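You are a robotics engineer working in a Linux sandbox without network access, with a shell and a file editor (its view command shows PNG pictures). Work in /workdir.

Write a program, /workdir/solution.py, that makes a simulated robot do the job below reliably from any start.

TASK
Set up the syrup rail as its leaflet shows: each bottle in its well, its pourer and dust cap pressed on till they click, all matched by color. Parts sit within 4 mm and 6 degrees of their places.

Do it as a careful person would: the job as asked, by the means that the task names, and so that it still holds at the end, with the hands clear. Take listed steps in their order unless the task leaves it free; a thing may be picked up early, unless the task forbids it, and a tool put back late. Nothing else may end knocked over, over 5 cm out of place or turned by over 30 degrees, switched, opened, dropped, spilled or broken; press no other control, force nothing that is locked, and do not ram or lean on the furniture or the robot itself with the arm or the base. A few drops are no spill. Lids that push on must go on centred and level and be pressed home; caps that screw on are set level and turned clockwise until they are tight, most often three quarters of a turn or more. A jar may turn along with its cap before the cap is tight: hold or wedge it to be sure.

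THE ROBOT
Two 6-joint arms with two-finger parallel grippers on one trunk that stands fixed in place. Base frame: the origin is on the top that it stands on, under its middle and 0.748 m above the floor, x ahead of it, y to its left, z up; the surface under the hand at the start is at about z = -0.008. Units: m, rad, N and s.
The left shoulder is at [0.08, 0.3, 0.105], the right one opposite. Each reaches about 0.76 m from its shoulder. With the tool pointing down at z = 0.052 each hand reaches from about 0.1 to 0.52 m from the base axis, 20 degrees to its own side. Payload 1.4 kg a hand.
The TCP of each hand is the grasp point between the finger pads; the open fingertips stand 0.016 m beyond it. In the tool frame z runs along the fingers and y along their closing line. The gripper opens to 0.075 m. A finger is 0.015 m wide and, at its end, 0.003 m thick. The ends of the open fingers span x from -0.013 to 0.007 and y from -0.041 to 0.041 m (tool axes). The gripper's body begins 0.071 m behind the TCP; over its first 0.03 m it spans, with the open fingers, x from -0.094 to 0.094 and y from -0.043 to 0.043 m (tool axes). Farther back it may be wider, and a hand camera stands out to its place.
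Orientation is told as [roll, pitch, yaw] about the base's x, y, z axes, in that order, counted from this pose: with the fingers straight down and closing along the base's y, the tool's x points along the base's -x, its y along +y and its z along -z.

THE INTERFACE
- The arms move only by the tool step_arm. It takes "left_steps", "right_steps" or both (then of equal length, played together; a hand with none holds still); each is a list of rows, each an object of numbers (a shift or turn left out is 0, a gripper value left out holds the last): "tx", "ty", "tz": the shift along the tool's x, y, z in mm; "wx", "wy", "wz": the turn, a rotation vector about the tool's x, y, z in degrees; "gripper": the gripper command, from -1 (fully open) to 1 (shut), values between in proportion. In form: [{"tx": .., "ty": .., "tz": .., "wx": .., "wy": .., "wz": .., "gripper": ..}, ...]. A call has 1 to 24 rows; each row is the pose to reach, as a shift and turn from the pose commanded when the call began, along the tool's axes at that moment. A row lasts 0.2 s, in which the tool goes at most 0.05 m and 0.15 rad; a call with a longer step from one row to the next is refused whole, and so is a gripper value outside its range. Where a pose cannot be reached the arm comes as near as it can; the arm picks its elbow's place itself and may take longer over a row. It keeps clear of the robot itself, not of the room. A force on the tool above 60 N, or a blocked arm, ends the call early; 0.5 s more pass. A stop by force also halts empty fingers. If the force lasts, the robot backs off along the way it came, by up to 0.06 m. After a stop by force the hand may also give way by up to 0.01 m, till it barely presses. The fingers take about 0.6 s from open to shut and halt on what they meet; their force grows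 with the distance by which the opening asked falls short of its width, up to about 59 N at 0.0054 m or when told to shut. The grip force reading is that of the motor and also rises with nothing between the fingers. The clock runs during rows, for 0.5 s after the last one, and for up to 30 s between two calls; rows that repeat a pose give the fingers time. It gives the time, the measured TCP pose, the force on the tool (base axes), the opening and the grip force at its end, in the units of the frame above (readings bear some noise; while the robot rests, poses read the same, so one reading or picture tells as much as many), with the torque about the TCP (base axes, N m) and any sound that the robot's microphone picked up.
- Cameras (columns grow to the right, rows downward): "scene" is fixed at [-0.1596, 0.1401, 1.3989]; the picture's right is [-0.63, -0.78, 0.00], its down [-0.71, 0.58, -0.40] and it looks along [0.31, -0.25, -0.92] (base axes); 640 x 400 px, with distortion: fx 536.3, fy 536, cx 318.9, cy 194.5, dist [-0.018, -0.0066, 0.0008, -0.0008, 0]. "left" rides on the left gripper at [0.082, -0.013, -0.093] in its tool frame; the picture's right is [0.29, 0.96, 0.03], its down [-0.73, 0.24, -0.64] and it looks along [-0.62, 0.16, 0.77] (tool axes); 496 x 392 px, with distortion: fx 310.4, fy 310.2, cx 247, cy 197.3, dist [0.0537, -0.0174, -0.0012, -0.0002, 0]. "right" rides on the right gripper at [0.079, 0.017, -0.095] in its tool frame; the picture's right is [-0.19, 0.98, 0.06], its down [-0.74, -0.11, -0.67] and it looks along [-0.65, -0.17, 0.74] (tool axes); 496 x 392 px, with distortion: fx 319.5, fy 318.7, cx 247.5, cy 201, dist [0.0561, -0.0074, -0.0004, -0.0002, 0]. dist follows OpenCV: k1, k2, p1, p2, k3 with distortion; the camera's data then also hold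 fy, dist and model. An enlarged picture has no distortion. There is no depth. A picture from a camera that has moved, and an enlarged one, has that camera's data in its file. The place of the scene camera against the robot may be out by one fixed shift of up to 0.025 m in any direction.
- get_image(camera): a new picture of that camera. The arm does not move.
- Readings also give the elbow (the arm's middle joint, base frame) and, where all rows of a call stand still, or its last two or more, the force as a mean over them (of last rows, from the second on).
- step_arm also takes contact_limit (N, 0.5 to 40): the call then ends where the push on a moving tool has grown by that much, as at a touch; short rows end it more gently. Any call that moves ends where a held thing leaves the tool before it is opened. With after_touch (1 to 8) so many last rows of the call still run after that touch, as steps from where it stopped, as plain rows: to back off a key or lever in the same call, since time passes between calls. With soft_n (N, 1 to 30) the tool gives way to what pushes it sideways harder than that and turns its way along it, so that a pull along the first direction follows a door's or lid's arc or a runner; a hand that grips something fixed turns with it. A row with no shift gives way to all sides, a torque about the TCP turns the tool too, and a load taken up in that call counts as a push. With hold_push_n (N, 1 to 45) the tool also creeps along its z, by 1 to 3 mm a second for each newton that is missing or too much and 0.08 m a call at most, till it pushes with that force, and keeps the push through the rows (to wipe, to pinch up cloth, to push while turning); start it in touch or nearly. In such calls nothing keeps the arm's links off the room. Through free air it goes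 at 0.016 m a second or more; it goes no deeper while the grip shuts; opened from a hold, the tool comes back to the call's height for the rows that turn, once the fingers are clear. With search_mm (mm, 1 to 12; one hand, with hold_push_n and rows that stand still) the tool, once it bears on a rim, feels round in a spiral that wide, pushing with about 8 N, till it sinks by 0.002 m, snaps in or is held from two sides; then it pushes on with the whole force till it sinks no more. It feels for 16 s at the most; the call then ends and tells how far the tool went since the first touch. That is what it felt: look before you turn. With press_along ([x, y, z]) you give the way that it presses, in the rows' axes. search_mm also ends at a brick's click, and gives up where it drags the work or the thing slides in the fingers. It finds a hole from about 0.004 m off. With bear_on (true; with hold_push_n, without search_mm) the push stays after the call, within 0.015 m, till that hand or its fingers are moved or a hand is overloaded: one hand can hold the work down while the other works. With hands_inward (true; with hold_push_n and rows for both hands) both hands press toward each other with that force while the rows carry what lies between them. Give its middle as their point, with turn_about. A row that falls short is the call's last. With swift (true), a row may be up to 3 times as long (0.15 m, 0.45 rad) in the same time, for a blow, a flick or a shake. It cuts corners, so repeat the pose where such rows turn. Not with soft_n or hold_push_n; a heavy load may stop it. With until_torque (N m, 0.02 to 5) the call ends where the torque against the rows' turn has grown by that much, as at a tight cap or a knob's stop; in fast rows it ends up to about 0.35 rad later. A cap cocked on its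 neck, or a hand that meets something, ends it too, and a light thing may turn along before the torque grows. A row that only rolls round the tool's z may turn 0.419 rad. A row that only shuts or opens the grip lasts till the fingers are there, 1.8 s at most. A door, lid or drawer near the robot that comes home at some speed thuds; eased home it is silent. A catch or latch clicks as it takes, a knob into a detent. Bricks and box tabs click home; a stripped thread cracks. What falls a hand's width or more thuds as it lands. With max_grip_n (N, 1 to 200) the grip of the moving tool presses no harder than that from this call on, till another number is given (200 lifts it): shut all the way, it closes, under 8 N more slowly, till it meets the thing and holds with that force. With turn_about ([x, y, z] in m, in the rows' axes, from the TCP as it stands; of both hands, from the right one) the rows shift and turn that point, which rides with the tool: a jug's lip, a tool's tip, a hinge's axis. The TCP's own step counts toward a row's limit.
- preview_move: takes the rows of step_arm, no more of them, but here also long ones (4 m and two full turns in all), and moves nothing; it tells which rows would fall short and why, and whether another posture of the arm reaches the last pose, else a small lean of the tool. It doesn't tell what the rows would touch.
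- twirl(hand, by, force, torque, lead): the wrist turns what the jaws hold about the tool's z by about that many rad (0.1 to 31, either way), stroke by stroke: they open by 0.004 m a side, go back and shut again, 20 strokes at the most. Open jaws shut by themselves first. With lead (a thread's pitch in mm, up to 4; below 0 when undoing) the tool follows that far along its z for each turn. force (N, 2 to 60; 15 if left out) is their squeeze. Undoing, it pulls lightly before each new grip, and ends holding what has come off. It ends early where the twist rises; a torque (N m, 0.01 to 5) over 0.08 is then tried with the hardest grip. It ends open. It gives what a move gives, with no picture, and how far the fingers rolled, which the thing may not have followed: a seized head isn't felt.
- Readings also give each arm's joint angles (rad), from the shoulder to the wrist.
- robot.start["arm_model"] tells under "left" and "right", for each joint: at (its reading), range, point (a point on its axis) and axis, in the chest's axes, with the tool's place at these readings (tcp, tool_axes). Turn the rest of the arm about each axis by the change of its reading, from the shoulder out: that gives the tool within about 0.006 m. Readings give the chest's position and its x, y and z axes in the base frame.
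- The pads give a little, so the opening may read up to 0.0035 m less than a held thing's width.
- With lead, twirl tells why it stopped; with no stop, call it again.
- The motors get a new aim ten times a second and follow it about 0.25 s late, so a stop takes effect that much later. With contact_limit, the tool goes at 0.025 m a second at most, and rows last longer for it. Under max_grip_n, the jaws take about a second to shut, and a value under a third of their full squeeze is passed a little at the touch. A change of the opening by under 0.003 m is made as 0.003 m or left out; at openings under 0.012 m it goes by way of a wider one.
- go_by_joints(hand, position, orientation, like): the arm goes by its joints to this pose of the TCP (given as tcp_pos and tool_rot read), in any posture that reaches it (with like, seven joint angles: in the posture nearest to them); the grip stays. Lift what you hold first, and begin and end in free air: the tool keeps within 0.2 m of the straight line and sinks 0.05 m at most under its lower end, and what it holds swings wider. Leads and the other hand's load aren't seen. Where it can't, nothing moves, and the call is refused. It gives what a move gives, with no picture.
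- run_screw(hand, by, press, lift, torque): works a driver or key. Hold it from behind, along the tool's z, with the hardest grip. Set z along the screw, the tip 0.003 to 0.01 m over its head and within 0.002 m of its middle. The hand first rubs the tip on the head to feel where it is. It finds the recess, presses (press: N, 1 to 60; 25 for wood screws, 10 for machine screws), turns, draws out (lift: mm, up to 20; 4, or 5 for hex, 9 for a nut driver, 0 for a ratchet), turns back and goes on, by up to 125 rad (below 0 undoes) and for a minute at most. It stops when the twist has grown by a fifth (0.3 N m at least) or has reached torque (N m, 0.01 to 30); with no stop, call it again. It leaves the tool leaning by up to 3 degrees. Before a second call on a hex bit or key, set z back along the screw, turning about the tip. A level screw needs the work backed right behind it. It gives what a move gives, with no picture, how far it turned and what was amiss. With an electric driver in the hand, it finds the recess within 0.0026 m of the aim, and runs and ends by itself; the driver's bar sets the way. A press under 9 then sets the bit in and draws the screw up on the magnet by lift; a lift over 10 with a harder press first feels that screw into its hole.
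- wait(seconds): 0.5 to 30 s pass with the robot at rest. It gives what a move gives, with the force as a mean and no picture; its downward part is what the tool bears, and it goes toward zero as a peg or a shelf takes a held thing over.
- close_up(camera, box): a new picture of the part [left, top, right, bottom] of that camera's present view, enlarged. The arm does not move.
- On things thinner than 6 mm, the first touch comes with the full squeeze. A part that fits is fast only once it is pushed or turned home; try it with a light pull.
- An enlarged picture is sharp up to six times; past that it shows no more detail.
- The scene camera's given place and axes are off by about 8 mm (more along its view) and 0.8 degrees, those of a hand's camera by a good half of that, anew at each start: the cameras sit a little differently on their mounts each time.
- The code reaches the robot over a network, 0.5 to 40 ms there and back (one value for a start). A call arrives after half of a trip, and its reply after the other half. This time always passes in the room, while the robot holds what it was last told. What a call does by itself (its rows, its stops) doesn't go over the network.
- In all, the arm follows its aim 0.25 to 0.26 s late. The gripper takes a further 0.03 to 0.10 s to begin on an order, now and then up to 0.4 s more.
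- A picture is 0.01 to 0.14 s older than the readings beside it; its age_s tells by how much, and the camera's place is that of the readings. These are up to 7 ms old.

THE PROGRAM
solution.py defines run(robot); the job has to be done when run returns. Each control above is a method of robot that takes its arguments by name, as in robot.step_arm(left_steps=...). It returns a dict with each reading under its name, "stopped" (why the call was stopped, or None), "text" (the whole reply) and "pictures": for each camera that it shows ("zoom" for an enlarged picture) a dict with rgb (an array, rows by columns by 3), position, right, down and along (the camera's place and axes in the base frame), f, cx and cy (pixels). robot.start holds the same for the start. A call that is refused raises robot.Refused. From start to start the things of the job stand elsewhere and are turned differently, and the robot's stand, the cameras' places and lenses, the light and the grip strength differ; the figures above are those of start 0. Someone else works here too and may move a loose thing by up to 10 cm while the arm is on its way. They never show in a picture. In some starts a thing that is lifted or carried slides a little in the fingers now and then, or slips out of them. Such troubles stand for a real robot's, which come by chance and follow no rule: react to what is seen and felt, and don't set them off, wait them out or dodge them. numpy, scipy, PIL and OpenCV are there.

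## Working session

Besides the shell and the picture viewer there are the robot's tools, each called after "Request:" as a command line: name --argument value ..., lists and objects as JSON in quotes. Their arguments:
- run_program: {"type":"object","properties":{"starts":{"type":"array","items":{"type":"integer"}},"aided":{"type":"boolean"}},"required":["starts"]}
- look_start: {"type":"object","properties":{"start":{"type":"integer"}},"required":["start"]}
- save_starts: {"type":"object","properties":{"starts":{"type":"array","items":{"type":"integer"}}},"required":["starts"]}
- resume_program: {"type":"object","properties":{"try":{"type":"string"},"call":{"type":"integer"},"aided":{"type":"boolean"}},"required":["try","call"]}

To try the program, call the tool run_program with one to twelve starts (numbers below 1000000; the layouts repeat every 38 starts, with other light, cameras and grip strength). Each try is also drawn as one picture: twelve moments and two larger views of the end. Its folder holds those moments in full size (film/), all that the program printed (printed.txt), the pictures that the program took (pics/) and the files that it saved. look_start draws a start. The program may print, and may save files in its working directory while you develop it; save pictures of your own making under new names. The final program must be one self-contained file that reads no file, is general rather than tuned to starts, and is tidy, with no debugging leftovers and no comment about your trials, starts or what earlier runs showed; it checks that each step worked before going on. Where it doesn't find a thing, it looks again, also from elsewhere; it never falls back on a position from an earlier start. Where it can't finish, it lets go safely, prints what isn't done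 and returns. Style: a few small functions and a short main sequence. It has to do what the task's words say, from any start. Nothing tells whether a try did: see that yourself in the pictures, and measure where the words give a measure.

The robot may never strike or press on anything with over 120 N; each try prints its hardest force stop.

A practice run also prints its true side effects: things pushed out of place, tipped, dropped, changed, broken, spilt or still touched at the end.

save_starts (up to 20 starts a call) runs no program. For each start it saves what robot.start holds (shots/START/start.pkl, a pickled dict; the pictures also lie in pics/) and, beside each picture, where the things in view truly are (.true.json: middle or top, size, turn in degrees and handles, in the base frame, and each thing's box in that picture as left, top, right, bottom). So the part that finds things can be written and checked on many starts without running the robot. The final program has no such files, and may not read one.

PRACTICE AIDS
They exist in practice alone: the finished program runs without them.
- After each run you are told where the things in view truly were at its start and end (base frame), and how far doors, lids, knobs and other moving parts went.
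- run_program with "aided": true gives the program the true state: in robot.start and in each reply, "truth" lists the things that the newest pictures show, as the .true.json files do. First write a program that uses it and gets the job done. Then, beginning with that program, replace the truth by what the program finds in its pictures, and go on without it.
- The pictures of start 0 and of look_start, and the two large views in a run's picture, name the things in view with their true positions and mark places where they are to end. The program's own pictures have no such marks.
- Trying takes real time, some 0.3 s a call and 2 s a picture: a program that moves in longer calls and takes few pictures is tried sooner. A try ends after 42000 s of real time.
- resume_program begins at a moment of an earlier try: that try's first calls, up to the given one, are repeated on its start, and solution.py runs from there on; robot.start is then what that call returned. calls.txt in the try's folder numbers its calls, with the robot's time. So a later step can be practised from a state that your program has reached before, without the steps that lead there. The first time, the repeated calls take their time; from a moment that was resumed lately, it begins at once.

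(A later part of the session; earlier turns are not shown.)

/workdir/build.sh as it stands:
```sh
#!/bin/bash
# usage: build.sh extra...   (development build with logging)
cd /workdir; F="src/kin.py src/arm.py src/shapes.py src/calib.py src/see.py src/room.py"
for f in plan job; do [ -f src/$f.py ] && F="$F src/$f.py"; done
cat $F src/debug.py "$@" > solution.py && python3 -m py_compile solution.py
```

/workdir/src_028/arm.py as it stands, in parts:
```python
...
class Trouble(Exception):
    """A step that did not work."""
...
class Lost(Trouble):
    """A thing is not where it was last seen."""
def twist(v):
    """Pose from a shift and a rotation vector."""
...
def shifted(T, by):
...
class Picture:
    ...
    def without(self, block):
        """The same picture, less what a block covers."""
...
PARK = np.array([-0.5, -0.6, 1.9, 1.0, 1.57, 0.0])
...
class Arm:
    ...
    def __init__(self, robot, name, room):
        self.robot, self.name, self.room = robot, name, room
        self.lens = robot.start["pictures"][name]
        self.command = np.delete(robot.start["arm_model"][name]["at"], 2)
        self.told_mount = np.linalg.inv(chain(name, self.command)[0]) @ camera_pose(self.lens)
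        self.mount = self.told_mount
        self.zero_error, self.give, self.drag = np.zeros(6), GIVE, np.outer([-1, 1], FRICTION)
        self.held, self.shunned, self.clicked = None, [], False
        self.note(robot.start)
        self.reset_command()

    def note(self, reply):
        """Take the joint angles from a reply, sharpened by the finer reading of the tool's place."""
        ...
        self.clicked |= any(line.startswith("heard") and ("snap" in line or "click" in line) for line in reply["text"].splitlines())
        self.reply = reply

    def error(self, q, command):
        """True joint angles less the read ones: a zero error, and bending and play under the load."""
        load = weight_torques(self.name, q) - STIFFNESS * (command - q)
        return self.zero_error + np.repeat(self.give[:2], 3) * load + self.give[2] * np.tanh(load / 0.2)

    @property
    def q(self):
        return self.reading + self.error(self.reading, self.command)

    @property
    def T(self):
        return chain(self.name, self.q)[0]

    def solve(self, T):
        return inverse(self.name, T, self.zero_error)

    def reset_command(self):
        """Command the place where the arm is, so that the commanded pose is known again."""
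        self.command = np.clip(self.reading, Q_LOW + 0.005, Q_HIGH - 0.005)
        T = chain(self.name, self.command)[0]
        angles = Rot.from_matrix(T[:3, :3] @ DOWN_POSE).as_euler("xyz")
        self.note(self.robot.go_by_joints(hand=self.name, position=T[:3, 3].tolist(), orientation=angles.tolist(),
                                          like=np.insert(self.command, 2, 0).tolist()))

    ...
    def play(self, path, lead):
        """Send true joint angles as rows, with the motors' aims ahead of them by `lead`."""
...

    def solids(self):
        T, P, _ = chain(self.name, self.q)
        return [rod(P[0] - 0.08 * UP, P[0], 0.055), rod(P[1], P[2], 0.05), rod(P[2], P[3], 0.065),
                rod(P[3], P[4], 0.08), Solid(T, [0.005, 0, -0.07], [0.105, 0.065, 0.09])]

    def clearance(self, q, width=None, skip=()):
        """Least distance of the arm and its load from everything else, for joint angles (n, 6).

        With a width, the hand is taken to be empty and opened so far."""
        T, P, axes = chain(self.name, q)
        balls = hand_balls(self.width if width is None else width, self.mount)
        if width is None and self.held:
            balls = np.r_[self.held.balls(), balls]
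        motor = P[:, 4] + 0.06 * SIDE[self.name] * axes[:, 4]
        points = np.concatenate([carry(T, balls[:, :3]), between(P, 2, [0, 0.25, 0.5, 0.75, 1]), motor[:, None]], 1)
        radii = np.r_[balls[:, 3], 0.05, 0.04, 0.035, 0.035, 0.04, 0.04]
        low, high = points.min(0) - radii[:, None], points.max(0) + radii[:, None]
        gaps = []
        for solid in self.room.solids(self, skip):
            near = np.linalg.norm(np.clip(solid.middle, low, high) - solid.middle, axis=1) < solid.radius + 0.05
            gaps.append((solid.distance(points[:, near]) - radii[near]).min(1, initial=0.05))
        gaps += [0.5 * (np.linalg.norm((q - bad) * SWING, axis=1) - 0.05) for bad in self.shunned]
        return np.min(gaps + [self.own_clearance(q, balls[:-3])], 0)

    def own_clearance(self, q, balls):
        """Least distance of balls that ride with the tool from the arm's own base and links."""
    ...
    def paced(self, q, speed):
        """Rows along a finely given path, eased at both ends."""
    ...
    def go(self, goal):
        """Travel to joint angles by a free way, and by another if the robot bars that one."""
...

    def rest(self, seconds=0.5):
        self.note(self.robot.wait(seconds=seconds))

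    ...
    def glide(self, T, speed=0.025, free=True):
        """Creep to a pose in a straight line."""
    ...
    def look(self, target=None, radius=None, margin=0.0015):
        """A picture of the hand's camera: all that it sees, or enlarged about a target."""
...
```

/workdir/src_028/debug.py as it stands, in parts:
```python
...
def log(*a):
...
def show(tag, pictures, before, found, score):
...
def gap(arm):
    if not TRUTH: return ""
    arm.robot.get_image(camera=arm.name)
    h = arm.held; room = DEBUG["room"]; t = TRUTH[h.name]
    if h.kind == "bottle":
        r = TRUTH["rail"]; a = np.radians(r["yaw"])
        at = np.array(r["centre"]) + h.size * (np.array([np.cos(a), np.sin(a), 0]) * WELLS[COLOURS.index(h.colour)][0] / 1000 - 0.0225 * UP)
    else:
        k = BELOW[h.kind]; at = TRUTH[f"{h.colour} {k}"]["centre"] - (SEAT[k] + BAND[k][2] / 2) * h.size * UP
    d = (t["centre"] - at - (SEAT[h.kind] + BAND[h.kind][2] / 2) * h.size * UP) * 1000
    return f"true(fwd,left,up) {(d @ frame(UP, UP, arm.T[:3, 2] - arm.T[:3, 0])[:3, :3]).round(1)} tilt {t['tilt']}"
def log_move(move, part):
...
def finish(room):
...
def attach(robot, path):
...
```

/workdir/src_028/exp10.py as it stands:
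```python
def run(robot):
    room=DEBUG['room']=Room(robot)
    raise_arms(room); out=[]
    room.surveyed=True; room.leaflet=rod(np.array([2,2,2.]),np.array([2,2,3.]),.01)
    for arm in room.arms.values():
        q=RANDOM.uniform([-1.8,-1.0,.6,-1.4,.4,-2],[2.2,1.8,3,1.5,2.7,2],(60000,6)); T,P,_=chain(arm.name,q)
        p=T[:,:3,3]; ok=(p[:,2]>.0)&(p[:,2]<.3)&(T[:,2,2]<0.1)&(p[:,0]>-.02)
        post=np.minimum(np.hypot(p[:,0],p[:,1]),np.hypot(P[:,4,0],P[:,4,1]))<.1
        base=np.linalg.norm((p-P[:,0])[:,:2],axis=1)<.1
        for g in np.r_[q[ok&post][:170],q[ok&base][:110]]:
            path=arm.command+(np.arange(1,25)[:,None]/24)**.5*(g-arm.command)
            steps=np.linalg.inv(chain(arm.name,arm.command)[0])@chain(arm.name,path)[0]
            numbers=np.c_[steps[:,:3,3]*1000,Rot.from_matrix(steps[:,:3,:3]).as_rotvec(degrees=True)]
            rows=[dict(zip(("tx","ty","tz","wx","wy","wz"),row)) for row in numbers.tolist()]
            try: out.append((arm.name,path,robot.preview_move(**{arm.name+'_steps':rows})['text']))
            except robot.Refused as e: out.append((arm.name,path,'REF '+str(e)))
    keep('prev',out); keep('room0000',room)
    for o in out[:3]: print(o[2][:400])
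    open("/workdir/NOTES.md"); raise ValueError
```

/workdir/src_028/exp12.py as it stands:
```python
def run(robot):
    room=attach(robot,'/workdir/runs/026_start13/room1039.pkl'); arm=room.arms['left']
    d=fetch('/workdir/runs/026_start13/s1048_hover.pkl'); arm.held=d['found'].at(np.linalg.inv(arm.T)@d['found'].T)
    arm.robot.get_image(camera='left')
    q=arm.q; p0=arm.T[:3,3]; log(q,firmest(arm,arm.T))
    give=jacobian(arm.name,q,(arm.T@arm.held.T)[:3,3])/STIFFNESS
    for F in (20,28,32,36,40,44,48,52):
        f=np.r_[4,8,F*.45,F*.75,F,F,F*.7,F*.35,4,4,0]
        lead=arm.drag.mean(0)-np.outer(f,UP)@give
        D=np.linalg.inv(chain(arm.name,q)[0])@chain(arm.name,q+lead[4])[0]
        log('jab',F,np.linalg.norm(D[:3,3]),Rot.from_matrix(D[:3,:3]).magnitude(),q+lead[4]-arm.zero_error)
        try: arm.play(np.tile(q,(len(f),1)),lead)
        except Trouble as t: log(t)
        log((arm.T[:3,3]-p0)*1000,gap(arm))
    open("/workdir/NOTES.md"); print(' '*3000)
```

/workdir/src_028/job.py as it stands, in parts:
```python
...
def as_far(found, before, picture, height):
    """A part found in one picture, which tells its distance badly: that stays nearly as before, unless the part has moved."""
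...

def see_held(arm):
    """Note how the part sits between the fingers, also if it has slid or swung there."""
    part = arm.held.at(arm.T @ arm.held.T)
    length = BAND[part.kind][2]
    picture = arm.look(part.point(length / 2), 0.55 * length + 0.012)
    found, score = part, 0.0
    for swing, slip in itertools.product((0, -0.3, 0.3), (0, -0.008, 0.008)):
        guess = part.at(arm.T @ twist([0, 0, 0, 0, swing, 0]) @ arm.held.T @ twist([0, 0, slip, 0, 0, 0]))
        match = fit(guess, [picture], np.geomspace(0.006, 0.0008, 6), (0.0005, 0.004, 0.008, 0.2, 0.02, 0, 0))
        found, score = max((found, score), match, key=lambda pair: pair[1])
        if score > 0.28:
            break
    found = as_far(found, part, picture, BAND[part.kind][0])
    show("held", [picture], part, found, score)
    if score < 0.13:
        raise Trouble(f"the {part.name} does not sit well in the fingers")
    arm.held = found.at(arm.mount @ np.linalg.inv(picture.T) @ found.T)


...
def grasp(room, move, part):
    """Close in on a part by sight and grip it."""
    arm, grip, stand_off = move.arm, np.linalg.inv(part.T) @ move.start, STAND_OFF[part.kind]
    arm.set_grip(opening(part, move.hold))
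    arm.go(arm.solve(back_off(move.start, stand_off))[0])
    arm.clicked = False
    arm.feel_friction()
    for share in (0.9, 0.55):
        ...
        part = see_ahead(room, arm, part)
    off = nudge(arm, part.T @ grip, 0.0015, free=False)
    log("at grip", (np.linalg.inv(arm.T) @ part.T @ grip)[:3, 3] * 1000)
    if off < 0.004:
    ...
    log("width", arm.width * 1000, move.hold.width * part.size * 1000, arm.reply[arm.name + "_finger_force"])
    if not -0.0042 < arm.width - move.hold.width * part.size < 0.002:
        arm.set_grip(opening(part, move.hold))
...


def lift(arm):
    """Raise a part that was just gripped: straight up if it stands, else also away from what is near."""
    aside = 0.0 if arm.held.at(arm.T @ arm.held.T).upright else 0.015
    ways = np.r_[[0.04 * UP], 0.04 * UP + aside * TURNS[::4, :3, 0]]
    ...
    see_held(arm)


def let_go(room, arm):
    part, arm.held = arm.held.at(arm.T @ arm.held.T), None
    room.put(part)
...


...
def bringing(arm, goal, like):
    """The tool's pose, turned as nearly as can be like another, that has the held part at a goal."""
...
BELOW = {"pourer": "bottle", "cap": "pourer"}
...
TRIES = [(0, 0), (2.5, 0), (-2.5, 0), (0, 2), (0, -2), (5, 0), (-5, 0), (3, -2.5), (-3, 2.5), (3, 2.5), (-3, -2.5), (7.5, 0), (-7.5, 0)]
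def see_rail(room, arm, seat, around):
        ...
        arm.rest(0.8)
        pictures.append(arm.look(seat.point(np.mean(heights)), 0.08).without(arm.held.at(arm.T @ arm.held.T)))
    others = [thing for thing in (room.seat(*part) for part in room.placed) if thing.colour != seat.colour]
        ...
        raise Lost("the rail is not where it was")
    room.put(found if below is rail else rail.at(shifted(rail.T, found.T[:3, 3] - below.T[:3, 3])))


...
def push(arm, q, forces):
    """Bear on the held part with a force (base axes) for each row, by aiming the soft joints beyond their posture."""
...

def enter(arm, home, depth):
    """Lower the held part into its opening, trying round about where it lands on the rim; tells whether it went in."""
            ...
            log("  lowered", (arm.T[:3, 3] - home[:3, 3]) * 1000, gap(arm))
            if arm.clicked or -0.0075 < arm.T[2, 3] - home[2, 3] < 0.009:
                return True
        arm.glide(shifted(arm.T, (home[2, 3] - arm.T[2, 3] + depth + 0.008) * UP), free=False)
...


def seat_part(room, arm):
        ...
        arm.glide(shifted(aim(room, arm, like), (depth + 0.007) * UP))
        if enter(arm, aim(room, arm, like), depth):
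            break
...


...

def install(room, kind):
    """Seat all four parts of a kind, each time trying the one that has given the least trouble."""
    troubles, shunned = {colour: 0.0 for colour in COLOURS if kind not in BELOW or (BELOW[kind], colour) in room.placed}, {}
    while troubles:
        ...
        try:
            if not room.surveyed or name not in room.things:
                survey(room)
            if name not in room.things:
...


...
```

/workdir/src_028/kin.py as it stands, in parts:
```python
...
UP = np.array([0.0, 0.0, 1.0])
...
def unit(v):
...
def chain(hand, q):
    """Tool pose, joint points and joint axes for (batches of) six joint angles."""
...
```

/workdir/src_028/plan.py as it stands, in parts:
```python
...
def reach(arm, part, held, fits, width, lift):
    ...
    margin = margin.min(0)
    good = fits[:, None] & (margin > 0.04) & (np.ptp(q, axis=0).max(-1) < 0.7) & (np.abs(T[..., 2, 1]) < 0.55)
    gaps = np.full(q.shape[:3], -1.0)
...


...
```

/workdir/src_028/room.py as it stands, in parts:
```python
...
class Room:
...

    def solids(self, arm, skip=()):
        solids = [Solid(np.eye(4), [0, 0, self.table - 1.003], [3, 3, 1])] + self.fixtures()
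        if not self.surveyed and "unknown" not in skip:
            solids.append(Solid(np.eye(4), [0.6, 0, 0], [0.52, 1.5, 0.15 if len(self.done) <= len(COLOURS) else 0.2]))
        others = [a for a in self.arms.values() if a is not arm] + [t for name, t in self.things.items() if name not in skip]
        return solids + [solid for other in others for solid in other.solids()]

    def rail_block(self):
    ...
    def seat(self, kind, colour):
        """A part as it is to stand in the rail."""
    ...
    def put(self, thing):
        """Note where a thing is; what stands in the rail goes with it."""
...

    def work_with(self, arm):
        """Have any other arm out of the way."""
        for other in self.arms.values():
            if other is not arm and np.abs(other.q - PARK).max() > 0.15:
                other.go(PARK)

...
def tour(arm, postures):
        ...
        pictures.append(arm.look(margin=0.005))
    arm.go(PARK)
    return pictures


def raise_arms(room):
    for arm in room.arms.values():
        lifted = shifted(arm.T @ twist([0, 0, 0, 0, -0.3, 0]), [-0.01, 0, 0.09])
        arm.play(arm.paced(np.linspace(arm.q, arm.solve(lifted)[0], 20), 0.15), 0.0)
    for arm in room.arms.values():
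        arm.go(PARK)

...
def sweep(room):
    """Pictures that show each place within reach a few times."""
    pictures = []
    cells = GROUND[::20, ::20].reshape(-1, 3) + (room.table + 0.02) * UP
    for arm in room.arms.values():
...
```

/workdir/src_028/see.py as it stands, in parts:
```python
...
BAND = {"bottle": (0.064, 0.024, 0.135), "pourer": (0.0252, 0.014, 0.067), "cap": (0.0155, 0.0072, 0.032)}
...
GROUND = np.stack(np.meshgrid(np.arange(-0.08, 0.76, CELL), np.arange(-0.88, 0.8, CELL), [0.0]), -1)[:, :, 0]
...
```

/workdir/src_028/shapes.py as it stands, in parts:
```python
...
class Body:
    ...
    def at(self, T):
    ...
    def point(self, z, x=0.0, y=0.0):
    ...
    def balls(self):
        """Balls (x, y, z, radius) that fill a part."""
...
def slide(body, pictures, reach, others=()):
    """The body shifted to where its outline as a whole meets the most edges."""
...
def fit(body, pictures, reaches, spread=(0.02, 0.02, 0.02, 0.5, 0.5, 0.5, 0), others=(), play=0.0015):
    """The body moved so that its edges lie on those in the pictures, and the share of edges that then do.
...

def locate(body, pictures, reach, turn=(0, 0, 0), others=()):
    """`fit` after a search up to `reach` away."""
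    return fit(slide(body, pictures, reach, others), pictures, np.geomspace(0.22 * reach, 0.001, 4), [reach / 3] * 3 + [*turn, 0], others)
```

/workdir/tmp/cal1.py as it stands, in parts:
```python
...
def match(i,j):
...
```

```bash
cd /workdir && cat src/exp12.py && python - <<'E'
import sys; sys.path.insert(0,'tmp'); from ed import *
fn('room','raise_arms','''
def raise_arms(room):
    for arm in room.arms.values():
        arm.play(arm.paced(np.linspace(arm.q, arm.q - [0, 0.35, 0, 0, 0, 0], 20), 0.15), 0.0)
    room.work_with(None)
''')
sub('room','''    def solids(self, arm, skip=()):
''','''    def solids(self, arm, skip=(), planning=False):
        """All that an arm must keep clear of; in planning, the other arm counts as parked."""
''')
sub('room','''        others = [a for a in self.arms.values() if a is not arm] + [t for name, t in self.things.items() if name not in skip]
        return solids + [solid for other in others for solid in other.solids()]
''','''        solids += [solid for other in self.arms.values() if other is not arm for solid in other.solids(PARK if planning else other.q)]
        return solids + [solid for name, thing in self.things.items() if name not in skip for solid in thing.solids()]
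''')
sub('room','''    def work_with(self, arm):''','''    def reset_commands(self):
        """A stop of either arm changes the commanded pose of both."""
        for arm in self.arms.values():
            arm.reset_command()

    def work_with(self, arm):''')
sub('arm','''    def solids(self):
        T, P, _ = chain(self.name, self.q)''','''    def solids(self, q):
        T, P, _ = chain(self.name, q)''')
sub('arm','''With a width, the hand is taken to be empty and opened so far."""''','''With a width, this is for a later move, with the hand empty and opened so far."""''')
sub('arm','for solid in self.room.solids(self, skip):\n            near','for solid in self.room.solids(self, skip, planning=width is not None):\n            near')
sub('arm','''        self.note(self.robot.go_by_joints(hand=self.name, position=T[:3, 3].tolist(), orientation=angles.tolist(),
                                          like=np.insert(self.command, 2, 0).tolist()))''','''        with contextlib.suppress(self.robot.Refused):
            self.note(self.robot.go_by_joints(hand=self.name, position=T[:3, 3].tolist(), orientation=angles.tolist(),
                                              like=np.insert(self.command, 2, 0).tolist()))''')
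sub('arm','''                self.reset_command()
                raise Trouble(f"the {self.name} arm was {stopped}")''','''                self.room.reset_commands()
                raise Trouble(f"the {self.name} arm was {stopped}")''')
sub('arm','''    def solve(self, T):''','''    @property
    def load(self):
        """The held part where it is in the room."""
        return self.held.at(self.T @ self.held.T)

    def solve(self, T):''')
fn('shapes','locate','''
def locate(body, pictures, reach, turn=(0, 0, 0), others=()):
    """The better `fit`: from where the body is, or after a search up to `reach` away."""
    return max((fit(guess, pictures, np.geomspace(0.22 * reach, 0.001, 4), [reach / 3] * 3 + [*turn, 0], others)
                for guess in (body, slide(body, pictures, reach, others))), key=lambda match: match[1])
''')
fn('job','see_held','''
def see_held(arm):
    """Note how the part sits between the fingers: it may have slid there, or swung if that fits clearly better."""
    part = arm.load
    length = BAND[part.kind][2]
    picture = arm.look(part.point(length / 2), 0.55 * length + 0.012)
    guesses = [part.at(arm.T @ twist([0, 0, 0, 0, swing, 0]) @ arm.held.T @ twist([0, 0, slip, 0, 0, 0]))
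               for swing, slip in itertools.product((0, -0.25, 0.25), (0, -0.008, 0.008))]
    matches = [fit(guess, [picture], np.geomspace(0.006, 0.0008, 6), (0.0015, 0.004, 0.008, 0.02, 0.03, 0, 0)) for guess in guesses]
    found, score = max(matches, key=lambda match: match[1] - min(0.8 * np.linalg.norm(match[0].T[:3, 2] - part.T[:3, 2]), 0.15))
    found = as_far(found, part, picture, BAND[part.kind][0])
    show("held", [picture], part, found, score)
    if score < 0.12:
        raise Trouble(f"the {part.name} does not sit well in the fingers")
    arm.held = found.at(arm.mount @ np.linalg.inv(picture.T) @ found.T)
''')
fn('job','nudge','''
def nudge(arm, T, within=0.0007):
    """Glide to a pose, and again while the readings tell that the tool is a little off; gives how far off it stays."""
    for _ in range(3):
        arm.glide(T)
        off = np.linalg.norm(arm.T[:3, 3] - T[:3, 3])
        if off > 0.002: log("  nudge", within, off * 1000, (arm.q - arm.solve(T)[0]) * 1000, arm.reading, (arm.drag.ravel() * 1000).round())
        if not within < off < 0.008:
            break
    return off
''')
sub('job','nudge(arm, part.T @ grip, 0.0015, free=False)','nudge(arm, part.T @ grip, 0.0015)')
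sub('job','if not -0.0042 < arm.width - move.hold.width * part.size < 0.002:','if abs(arm.width - move.hold.width * part.size) > 0.0042:')
sub('job','0.0 if arm.held.at(arm.T @ arm.held.T).upright','0.0 if arm.load.upright')
sub('job','part, arm.held = arm.held.at(arm.T @ arm.held.T), None','part, arm.held = arm.load, None')
sub('job','0.08).without(arm.held.at(arm.T @ arm.held.T)))','0.08).without(arm.load))')
fn('job','aim','''
def see_below(room, arm, reach):
    """The part that is to take the held one, as it is seen past that, and how well it fits."""
    below = room.seat(BELOW[arm.held.kind], arm.held.colour)
    picture = arm.look(room.seat(arm.held.kind, arm.held.colour).point(0.005), 0.045).without(arm.load)
    found, score = locate(below, [picture], reach)
    found = as_far(found, below, picture, BAND[below.kind][2])
    show("aim" if reach < 0.01 else "spout", [picture], below, found, score)
    return found, score


def aim(room, arm, like):
    """The tool's pose that has the held part home, from a look at it and at the part that is to take it."""
    see_held(arm)
    if arm.held.kind in BELOW:
        found, score = see_below(room, arm, 0.006)
        if score < 0.1:
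            raise Lost(f"the {found.name} is not under the {arm.held.kind}")
        room.follow(found)
    return bringing(arm, room.seat(arm.held.kind, arm.held.colour), like)
''')
sub('job','''    room.put(found if below is rail else rail.at(shifted(rail.T, found.T[:3, 3] - below.T[:3, 3])))''','''    (room.put if below is rail else room.follow)(found)''')
sub('room','''    def reset_commands(self):''','''    def follow(self, part):
        """Shift the rail to where a part that stands in it was just seen."""
        rail = self.things["rail"]
        self.put(rail.at(shifted(rail.T, part.T[:3, 3] - self.seat(part.kind, part.colour).T[:3, 3])))

    def reset_commands(self):''')
sub('job','''def enter(arm, home, depth):''','''def beside_spout(room, arm):
    """Whether a cap went down beside the spout: on it, it stays in line with the pourer when drawn to either side."""
    q, across, offsets = arm.q, arm.T[:3, 1], []
    for side in (-1, 1):
        push(arm, q, np.outer([0.5, 1, 1, 1], 2.0 * side * across - 0.5 * UP))
        pourer, score = see_below(room, arm, 0.012)
        cap, eye = arm.load.point(0), (arm.T @ arm.mount)[:3, 3]
        offsets.append((score > 0.1) * abs((pourer.point(0.03) - cap) @ unit(np.cross(cap - eye, UP))))
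        log("  beside", offsets[-1] * 1000, (arm.T[:3, 3] - chain(arm.name, q)[0][:3, 3]) @ across * 1000, gap(arm))
    push(arm, q, np.tile(-2.0 * UP, (3, 1)))
    return max(offsets) > 0.003


def enter(room, arm, home, depth):''')
sub('job','''            if arm.clicked or -0.0075 < arm.T[2, 3] - home[2, 3] < 0.009:
                return True''','''            down = -0.0075 < arm.T[2, 3] - home[2, 3] < 0.009
            if arm.clicked or down and not (arm.held.kind == "cap" and beside_spout(room, arm)):
                return True''')
sub('job','if enter(arm, aim(room, arm, like), depth):','if enter(room, arm, aim(room, arm, like), depth):')
sub('job','''        try:
            if not room.surveyed or name''','''        try:
            room.reset_commands()
            if not room.surveyed or name''')
sub('plan','(margin > 0.04) &','(margin > (0.0 if arm.held else 0.04)) &')
open('src/exp13.py','w').write('''

def run(robot):
    room = attach(robot, "/workdir/runs/028_start5/room0804.pkl")
    room.placed = {tuple(d) for d in room.placed}; room.entered = {tuple(d) for d in room.entered}
    TRIES[:0] = [(10.5, 0), (-10, 0), (7, 7)]
    install(room, "cap")
    room.work_with(None)
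    finish(room)
''')
E
./build.sh src/exp13.py
```

```text
def run(robot):
    room=attach(robot,'/workdir/runs/026_start13/room1039.pkl'); arm=room.arms['left']
    d=fetch('/workdir/runs/026_start13/s1048_hover.pkl'); arm.held=d['found'].at(np.linalg.inv(arm.T)@d['found'].T)
    arm.robot.get_image(camera='left')
    q=arm.q; p0=arm.T[:3,3]; log(q,firmest(arm,arm.T))
    give=jacobian(arm.name,q,(arm.T@arm.held.T)[:3,3])/STIFFNESS
    for F in (20,28,32,36,40,44,48,52):
        f=np.r_[4,8,F*.45,F*.75,F,F,F*.7,F*.35,4,4,0]
        lead=arm.drag.mean(0)-np.outer(f,UP)@give
        D=np.linalg.inv(chain(arm.name,q)[0])@chain(arm.name,q+lead[4])[0]
        log('jab',F,np.linalg.norm(D[:3,3]),Rot.from_matrix(D[:3,:3]).magnitude(),q+lead[4]-arm.zero_error)
        try: arm.play(np.tile(q,(len(f),1)),lead)
        except Trouble as t: log(t)
        log((arm.T[:3,3]-p0)*1000,gap(arm))
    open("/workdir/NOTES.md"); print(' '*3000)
```

Request:
resume_program --try "028_start5" --call 804 --aided true

```text
start 5: the program ran to its end; ended at 1790 s after 622 calls; force stops 0; side effects: none; picture: runs/029_start5/film.png
truly, at the start (base frame, m): syrup rail middle [0.324, 0.059, 0.019], turned 3.0 degrees; mint bottle middle [0.361, 0.292, 0.072], turned -176.0 degrees; grenadine bottle middle [0.238, 0.313, 0.071], turned -82.0 degrees; honey bottle middle [0.139, 0.185, 0.019], turned -63.0 degrees; curacao bottle middle [0.337, 0.483, 0.019], turned -174.0 degrees; green pourer middle [0.413, -0.337, 0.019], turned -173.0 degrees; green dust cap middle [0.331, -0.262, 0.021], turned -165.0 degrees; red pourer middle [0.434, -0.067, 0.011], turned 89.0 degrees; red dust cap middle [0.296, -0.42, 0.004], turned 25.0 degrees; yellow pourer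 middle [0.51, -0.423, 0.014], turned -7.0 degrees; yellow dust cap middle [0.269, -0.193, 0.004], turned 116.0 degrees; blue pourer middle [0.391, -0.242, 0.019], turned -144.0 degrees; blue dust cap middle [0.276, -0.325, 0.004], turned -180.0 degrees; pourer board middle [0.399, -0.294, 0.011], turned -78.0 degrees; syrup bottle board middle [0.297, 0.276, 0.005], turned -77.0 degrees; syrup rail leaflet middle [0.592, -0.001, 0.126], turned -80.0 degrees
truly, at the end (base frame, m): syrup rail middle [0.324, 0.059, 0.019], turned 3.0 degrees; mint bottle middle [0.22, 0.053, 0.075], turned 106.0 degrees; grenadine bottle middle [0.29, 0.059, 0.075], turned -116.0 degrees; honey bottle middle [0.357, 0.06, 0.075], turned -81.0 degrees; curacao bottle middle [0.426, 0.065, 0.075], turned 74.0 degrees; green pourer middle [0.22, 0.053, 0.155], turned -109.0 degrees; green dust cap middle [0.22, 0.053, 0.178], turned -93.0 degrees; red pourer middle [0.29, 0.059, 0.155], turned 169.0 degrees; red dust cap middle [0.29, 0.059, 0.178], turned -136.0 degrees; yellow pourer middle [0.357, 0.06, 0.155], turned 161.0 degrees; yellow dust cap middle [0.357, 0.06, 0.178], turned -32.0 degrees; blue pourer middle [0.426, 0.065, 0.155], turned -155.0 degrees; blue dust cap middle [0.426, 0.065, 0.178], turned 18.0 degrees; syrup bottle board middle [0.297, 0.276, 0.005], turned -77.0 degrees; pourer board middle [0.399, -0.294, 0.011], turned -78.0 degrees; folded green t-shirt middle [0.253, -0.696, 0.025]
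```

```bash
cd /workdir; grep "MOVE\|lowered\|beside\|spout\|TROUBLE\|heard\|END\|above" runs/029_start5/printed.txt | sed -E 's/([0-9]\.[0-9])[0-9][0-9]/\1/g; s/true\(fwd,left,up\)/T/; s/  +/ /g' | cut -c1-130
```

```text
 1010 [9] MOVE green cap left cost 1.3 tilt 20 (0.0, 0.05) up -> seat
 1072 [54] MOVE red cap right cost 2.6 tilt 75 (0.0, 0.05) lying -> seat
 1112 above [10.5 0. ] [5.5 9.1 6.5] T [10.8 -0.3 31.1] tilt 1
 1120 lowered [5.98 9.7 0.8] T [11.7 0.3 0.1] tilt 2
 1122 [95] spout red pourer 0.22 moved [ 7.5 -1.4 2.4] 0.0° err [14. 2.2 -3.8]
 1122 beside 0.43 -7.4 T [10.8 0. 0.1] tilt 2
 1123 [98] spout red pourer 0.35 moved [-1.2 0.5 1.1] 0.0° err [12.4 0. -4.1]
 1123 beside 5.1 5.0 T [12.3 2.8 1.1] tilt 2
 1132 above [-10 0] [-5.1 -7.8 6.6] T [-10. 0.7 31.1] tilt 1
 1141 lowered [-4.4 -6.51 0.9] T [-10.5 1.6 0.1] tilt 1
 1142 [113] spout red pourer 0.40 moved [ 2.2 -0.7 0.5] 0.0° err [11.8 -0.2 -4.7]
 1142 beside 5.9 -6.9 T [-9.7 -5.3 1.1] tilt 1
 1144 [116] spout red pourer 0.42 moved [-0.5 0.6 0.6] 0.0° err [11. 0.2 -4.6]
 1144 beside 5.0 5.79 T [-9.4 6. 0.1] tilt 1
 1150 above [7 7] [-2.1 9.7 4.7] T [ 6.5 6.5 29.1] tilt 1
 1158 lowered [ 3.0 16.6 16.7] T [10.9 7. 16.1] tilt 6
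 1166 above [0 0] [ 0.3 -0.7 4.8] T [-1.4 0.3 29.1] tilt 0
 1174 lowered [1.0 2.12 2.4] T [-0.5 0.8 2.1] tilt 2
 1176 [140] spout red pourer 0.35 moved [ 4.3 -0.3 0.4] 0.0° err [12.8 0.2 -5.8]
 1176 beside 0.0 -4.0 T [ 0.5 -0.8 1.1] tilt 2
 1177 [143] spout red pourer 0.31 moved [-2.3 3.9 1.4] 0.0° err [12.3 0.4 -4.7]
 1177 beside 1.2 4.6 T [0. 0. 1.1] tilt 2
 1199 [161] MOVE red cap left cost 1.3 tilt 20 (0.0, 0.05) up -> seat
 1233 TEXT heard: snap
 1265 [205] MOVE yellow cap right cost 7.5 tilt -100 (0.0, 0.05) lying -> [ 0.1 -0.0 0.0]
 1304 [240] MOVE yellow cap right cost 2.0 tilt 60 (0.0, 0.05) lying -> seat
 1345 above [10.5 0. ] [8.1 7.79 7.7] T [11.2 -2. 33.1] tilt 0
 1353 lowered [ 4.0 4.4 -8.2] T [13.5 0.1 -8.9] tilt 2
 1358 above [-10 0] [-6.9 -7.2 4.5] T [-7.7 1.1 29.1] tilt 1
 1367 lowered [-5.2 -6.5 0.0] T [-10. -1. 0.1] tilt 0
 1368 [291] spout yellow pourer 0.29 moved [ 8.1 0.3 -0. ] 0.0° err [14.2 2.3 -6. ]
 1368 beside 1.9 -5.59 T [-9.9 -1.1 0.1] tilt 1
 1370 [294] spout yellow pourer 0.35 moved [-0.2 0.9 -0.6] 0.0° err [10.9 -0.2 -5.5]
 1370 beside 5.2 6.4 T [-9.6 4.9 1.1] tilt 1
 1376 above [7 7] [-0.5 9.52 4.4] T [ 5.2 6.1 30.1] tilt 0
 1384 lowered [ 7.9 21.1 10.3] T [18. 7.1 11.1] tilt 6
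 1389 above [0 0] [0.2 0.0 5.1] T [ 0.7 0.7 31.1] tilt 0
 1398 lowered [1.6 2.1 1.5] T [0. 0. 1.1] tilt 1
 1399 [316] spout yellow pourer 0.29 moved [ 6.2 -0.7 0.2] 0.0° err [12.3 1.3 -5.7]
 1399 beside 0.5 -5.5 T [ 0.7 -0.7 1.1] tilt 1
 1400 [319] spout yellow pourer 0.26 moved [ 0. 7.3 -0.1] 0.0° err [13.1 2.3 -6. ]
 1400 beside 1.24 5.6 T [-0.7 0.8 1.1] tilt 1
 1422 [337] MOVE yellow cap left cost 2.0 tilt 20 (0.0, 0.05) up -> seat
 1456 TEXT heard: snap
 1479 [379] MOVE blue cap right cost 2.0 tilt 55 (0.0, 0.05) lying -> seat
 1499 TEXT heard: thud
 1506 TROUBLE the right arm was stopped in row 13 (right hand): the held thing left the tool; the commanded pose is now the measur
 1608 [480] MOVE blue cap right cost 7.0 tilt 90 (0.0, 0.0) lying -> seat
 1652 above [10.5 0. ] [4.4 9.26 4.4] T [ 9.8 -0.6 29.1] tilt 0
 1661 lowered [ 4.8 11.3 0.0] T [11.1 -1.4 0.1] tilt 1
 1662 [524] spout blue pourer 0.32 moved [ 1.9 -1. 0.1] 0.0° err [11.5 2.5 -5.6]
 1662 beside 2.5 -5.1 T [11.8 -3. 0.1] tilt 1
 1663 [527] spout blue pourer 0.31 moved [-2.3 0.8 0.1] 0.0° err [11.2 2.4 -5.6]
 1663 beside 5.0 7.0 T [13.6 3.3 0.1] tilt 1
 1673 above [-10 0] [-3.2 -9.5 4.5] T [-10.1 -1.5 30.1] tilt 1
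 1681 lowered [-3.65 -8.5 0.0] T [-10.4 -0.5 0.1] tilt 1
 1683 [542] spout blue pourer 0.27 moved [ 4.4 -1. 0.8] 0.0° err [13. 2.6 -5.9]
 1683 beside 3.1 -6.3 T [-11.4 -1.1 0.1] tilt 1
 1684 [545] spout blue pourer 0.36 moved [-2.7 2.1 -0.1] 0.0° err [11.9 1.7 -5.8]
 1684 beside 0.6 4.0 T [-10.1 2. 0.1] tilt 1
 1693 above [7 7] [-4.7 9.4 4.41 ] T [ 5.8 7.5 29.1] tilt 0
 1706 above [0 0] [-0.2 -0.2 3.0] T [ 0. 0. 28.1] tilt 0
 1715 lowered [0.1 0.2 1.2] T [-0.3 0.9 2.1] tilt 2
 1716 [570] spout blue pourer 0.29 moved [ 4.1 -1.4 0.5] 0.0° err [12.6 2.1 -6.2]
 1716 beside 1.0 -4.8 T [ 0.3 -0.9 1.1] tilt 2
 1717 [573] spout blue pourer 0.38 moved [-3.2 1.7 0.1] 0.0° err [11.3 1.2 -6.6]
 1717 beside 1.0 4.7 T [-0.3 1. 1.1] tilt 2
 1739 [590] MOVE blue cap left cost 4.6 tilt 25 (0.0, 0.05) up -> seat
 1776 TEXT heard: snap
 1790 END done 12 calls 620 cpu 47.8
```

```bash
cd /workdir && python - <<'E'
import sys; sys.path.insert(0,'tmp'); from ed import *
sub('job','np.outer([0.5, 1, 1, 1], 2.0 * side * across - 0.5 * UP)','np.outer([1, 2, 2, 2], side * across)')
sub('job','return max(offsets) > 0.003','return max(offsets) > 0.0025')
sub('arm','''        return np.min(gaps + [self.own_clearance(q, balls[:-3])], 0)''','''        off_first_axis = ((P[:, 4] - P[:, 0]) * unit(P[:, 1] - P[:, 0])).sum(1) - 0.035
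        return np.min(gaps + [self.own_clearance(q, balls[:-3]), off_first_axis], 0)''')
sub('arm','''    def rest(self, seconds=0.5):''','''    def park(self):
        for _ in range(4):
            if np.abs(self.q - PARK).max() < 0.15:
                return
            with contextlib.suppress(Trouble):
                self.go(PARK)
        raise Trouble(f"the {self.name} arm cannot get out of the way")

    def rest(self, seconds=0.5):''')
sub('room','''            if other is not arm and np.abs(other.q - PARK).max() > 0.15:
                other.go(PARK)''','''            if other is not arm:
                other.park()''')
sub('room','''    arm.go(PARK)
    return pictures''','''    arm.park()
    return pictures''')
sub('room','''    pictures = []
    cells = GROUND''','''    room.work_with(None)
    pictures = []
    cells = GROUND''')
sub('job','''            install(room, kind)
    except''','''            install(room, kind)
        room.work_with(None)
    except''')
sub('job','''    room.work_with(None)
    finish(room)''','''    finish(room)''')
E
./build.sh && cp -r src src_030
```

```text
(no output)
```

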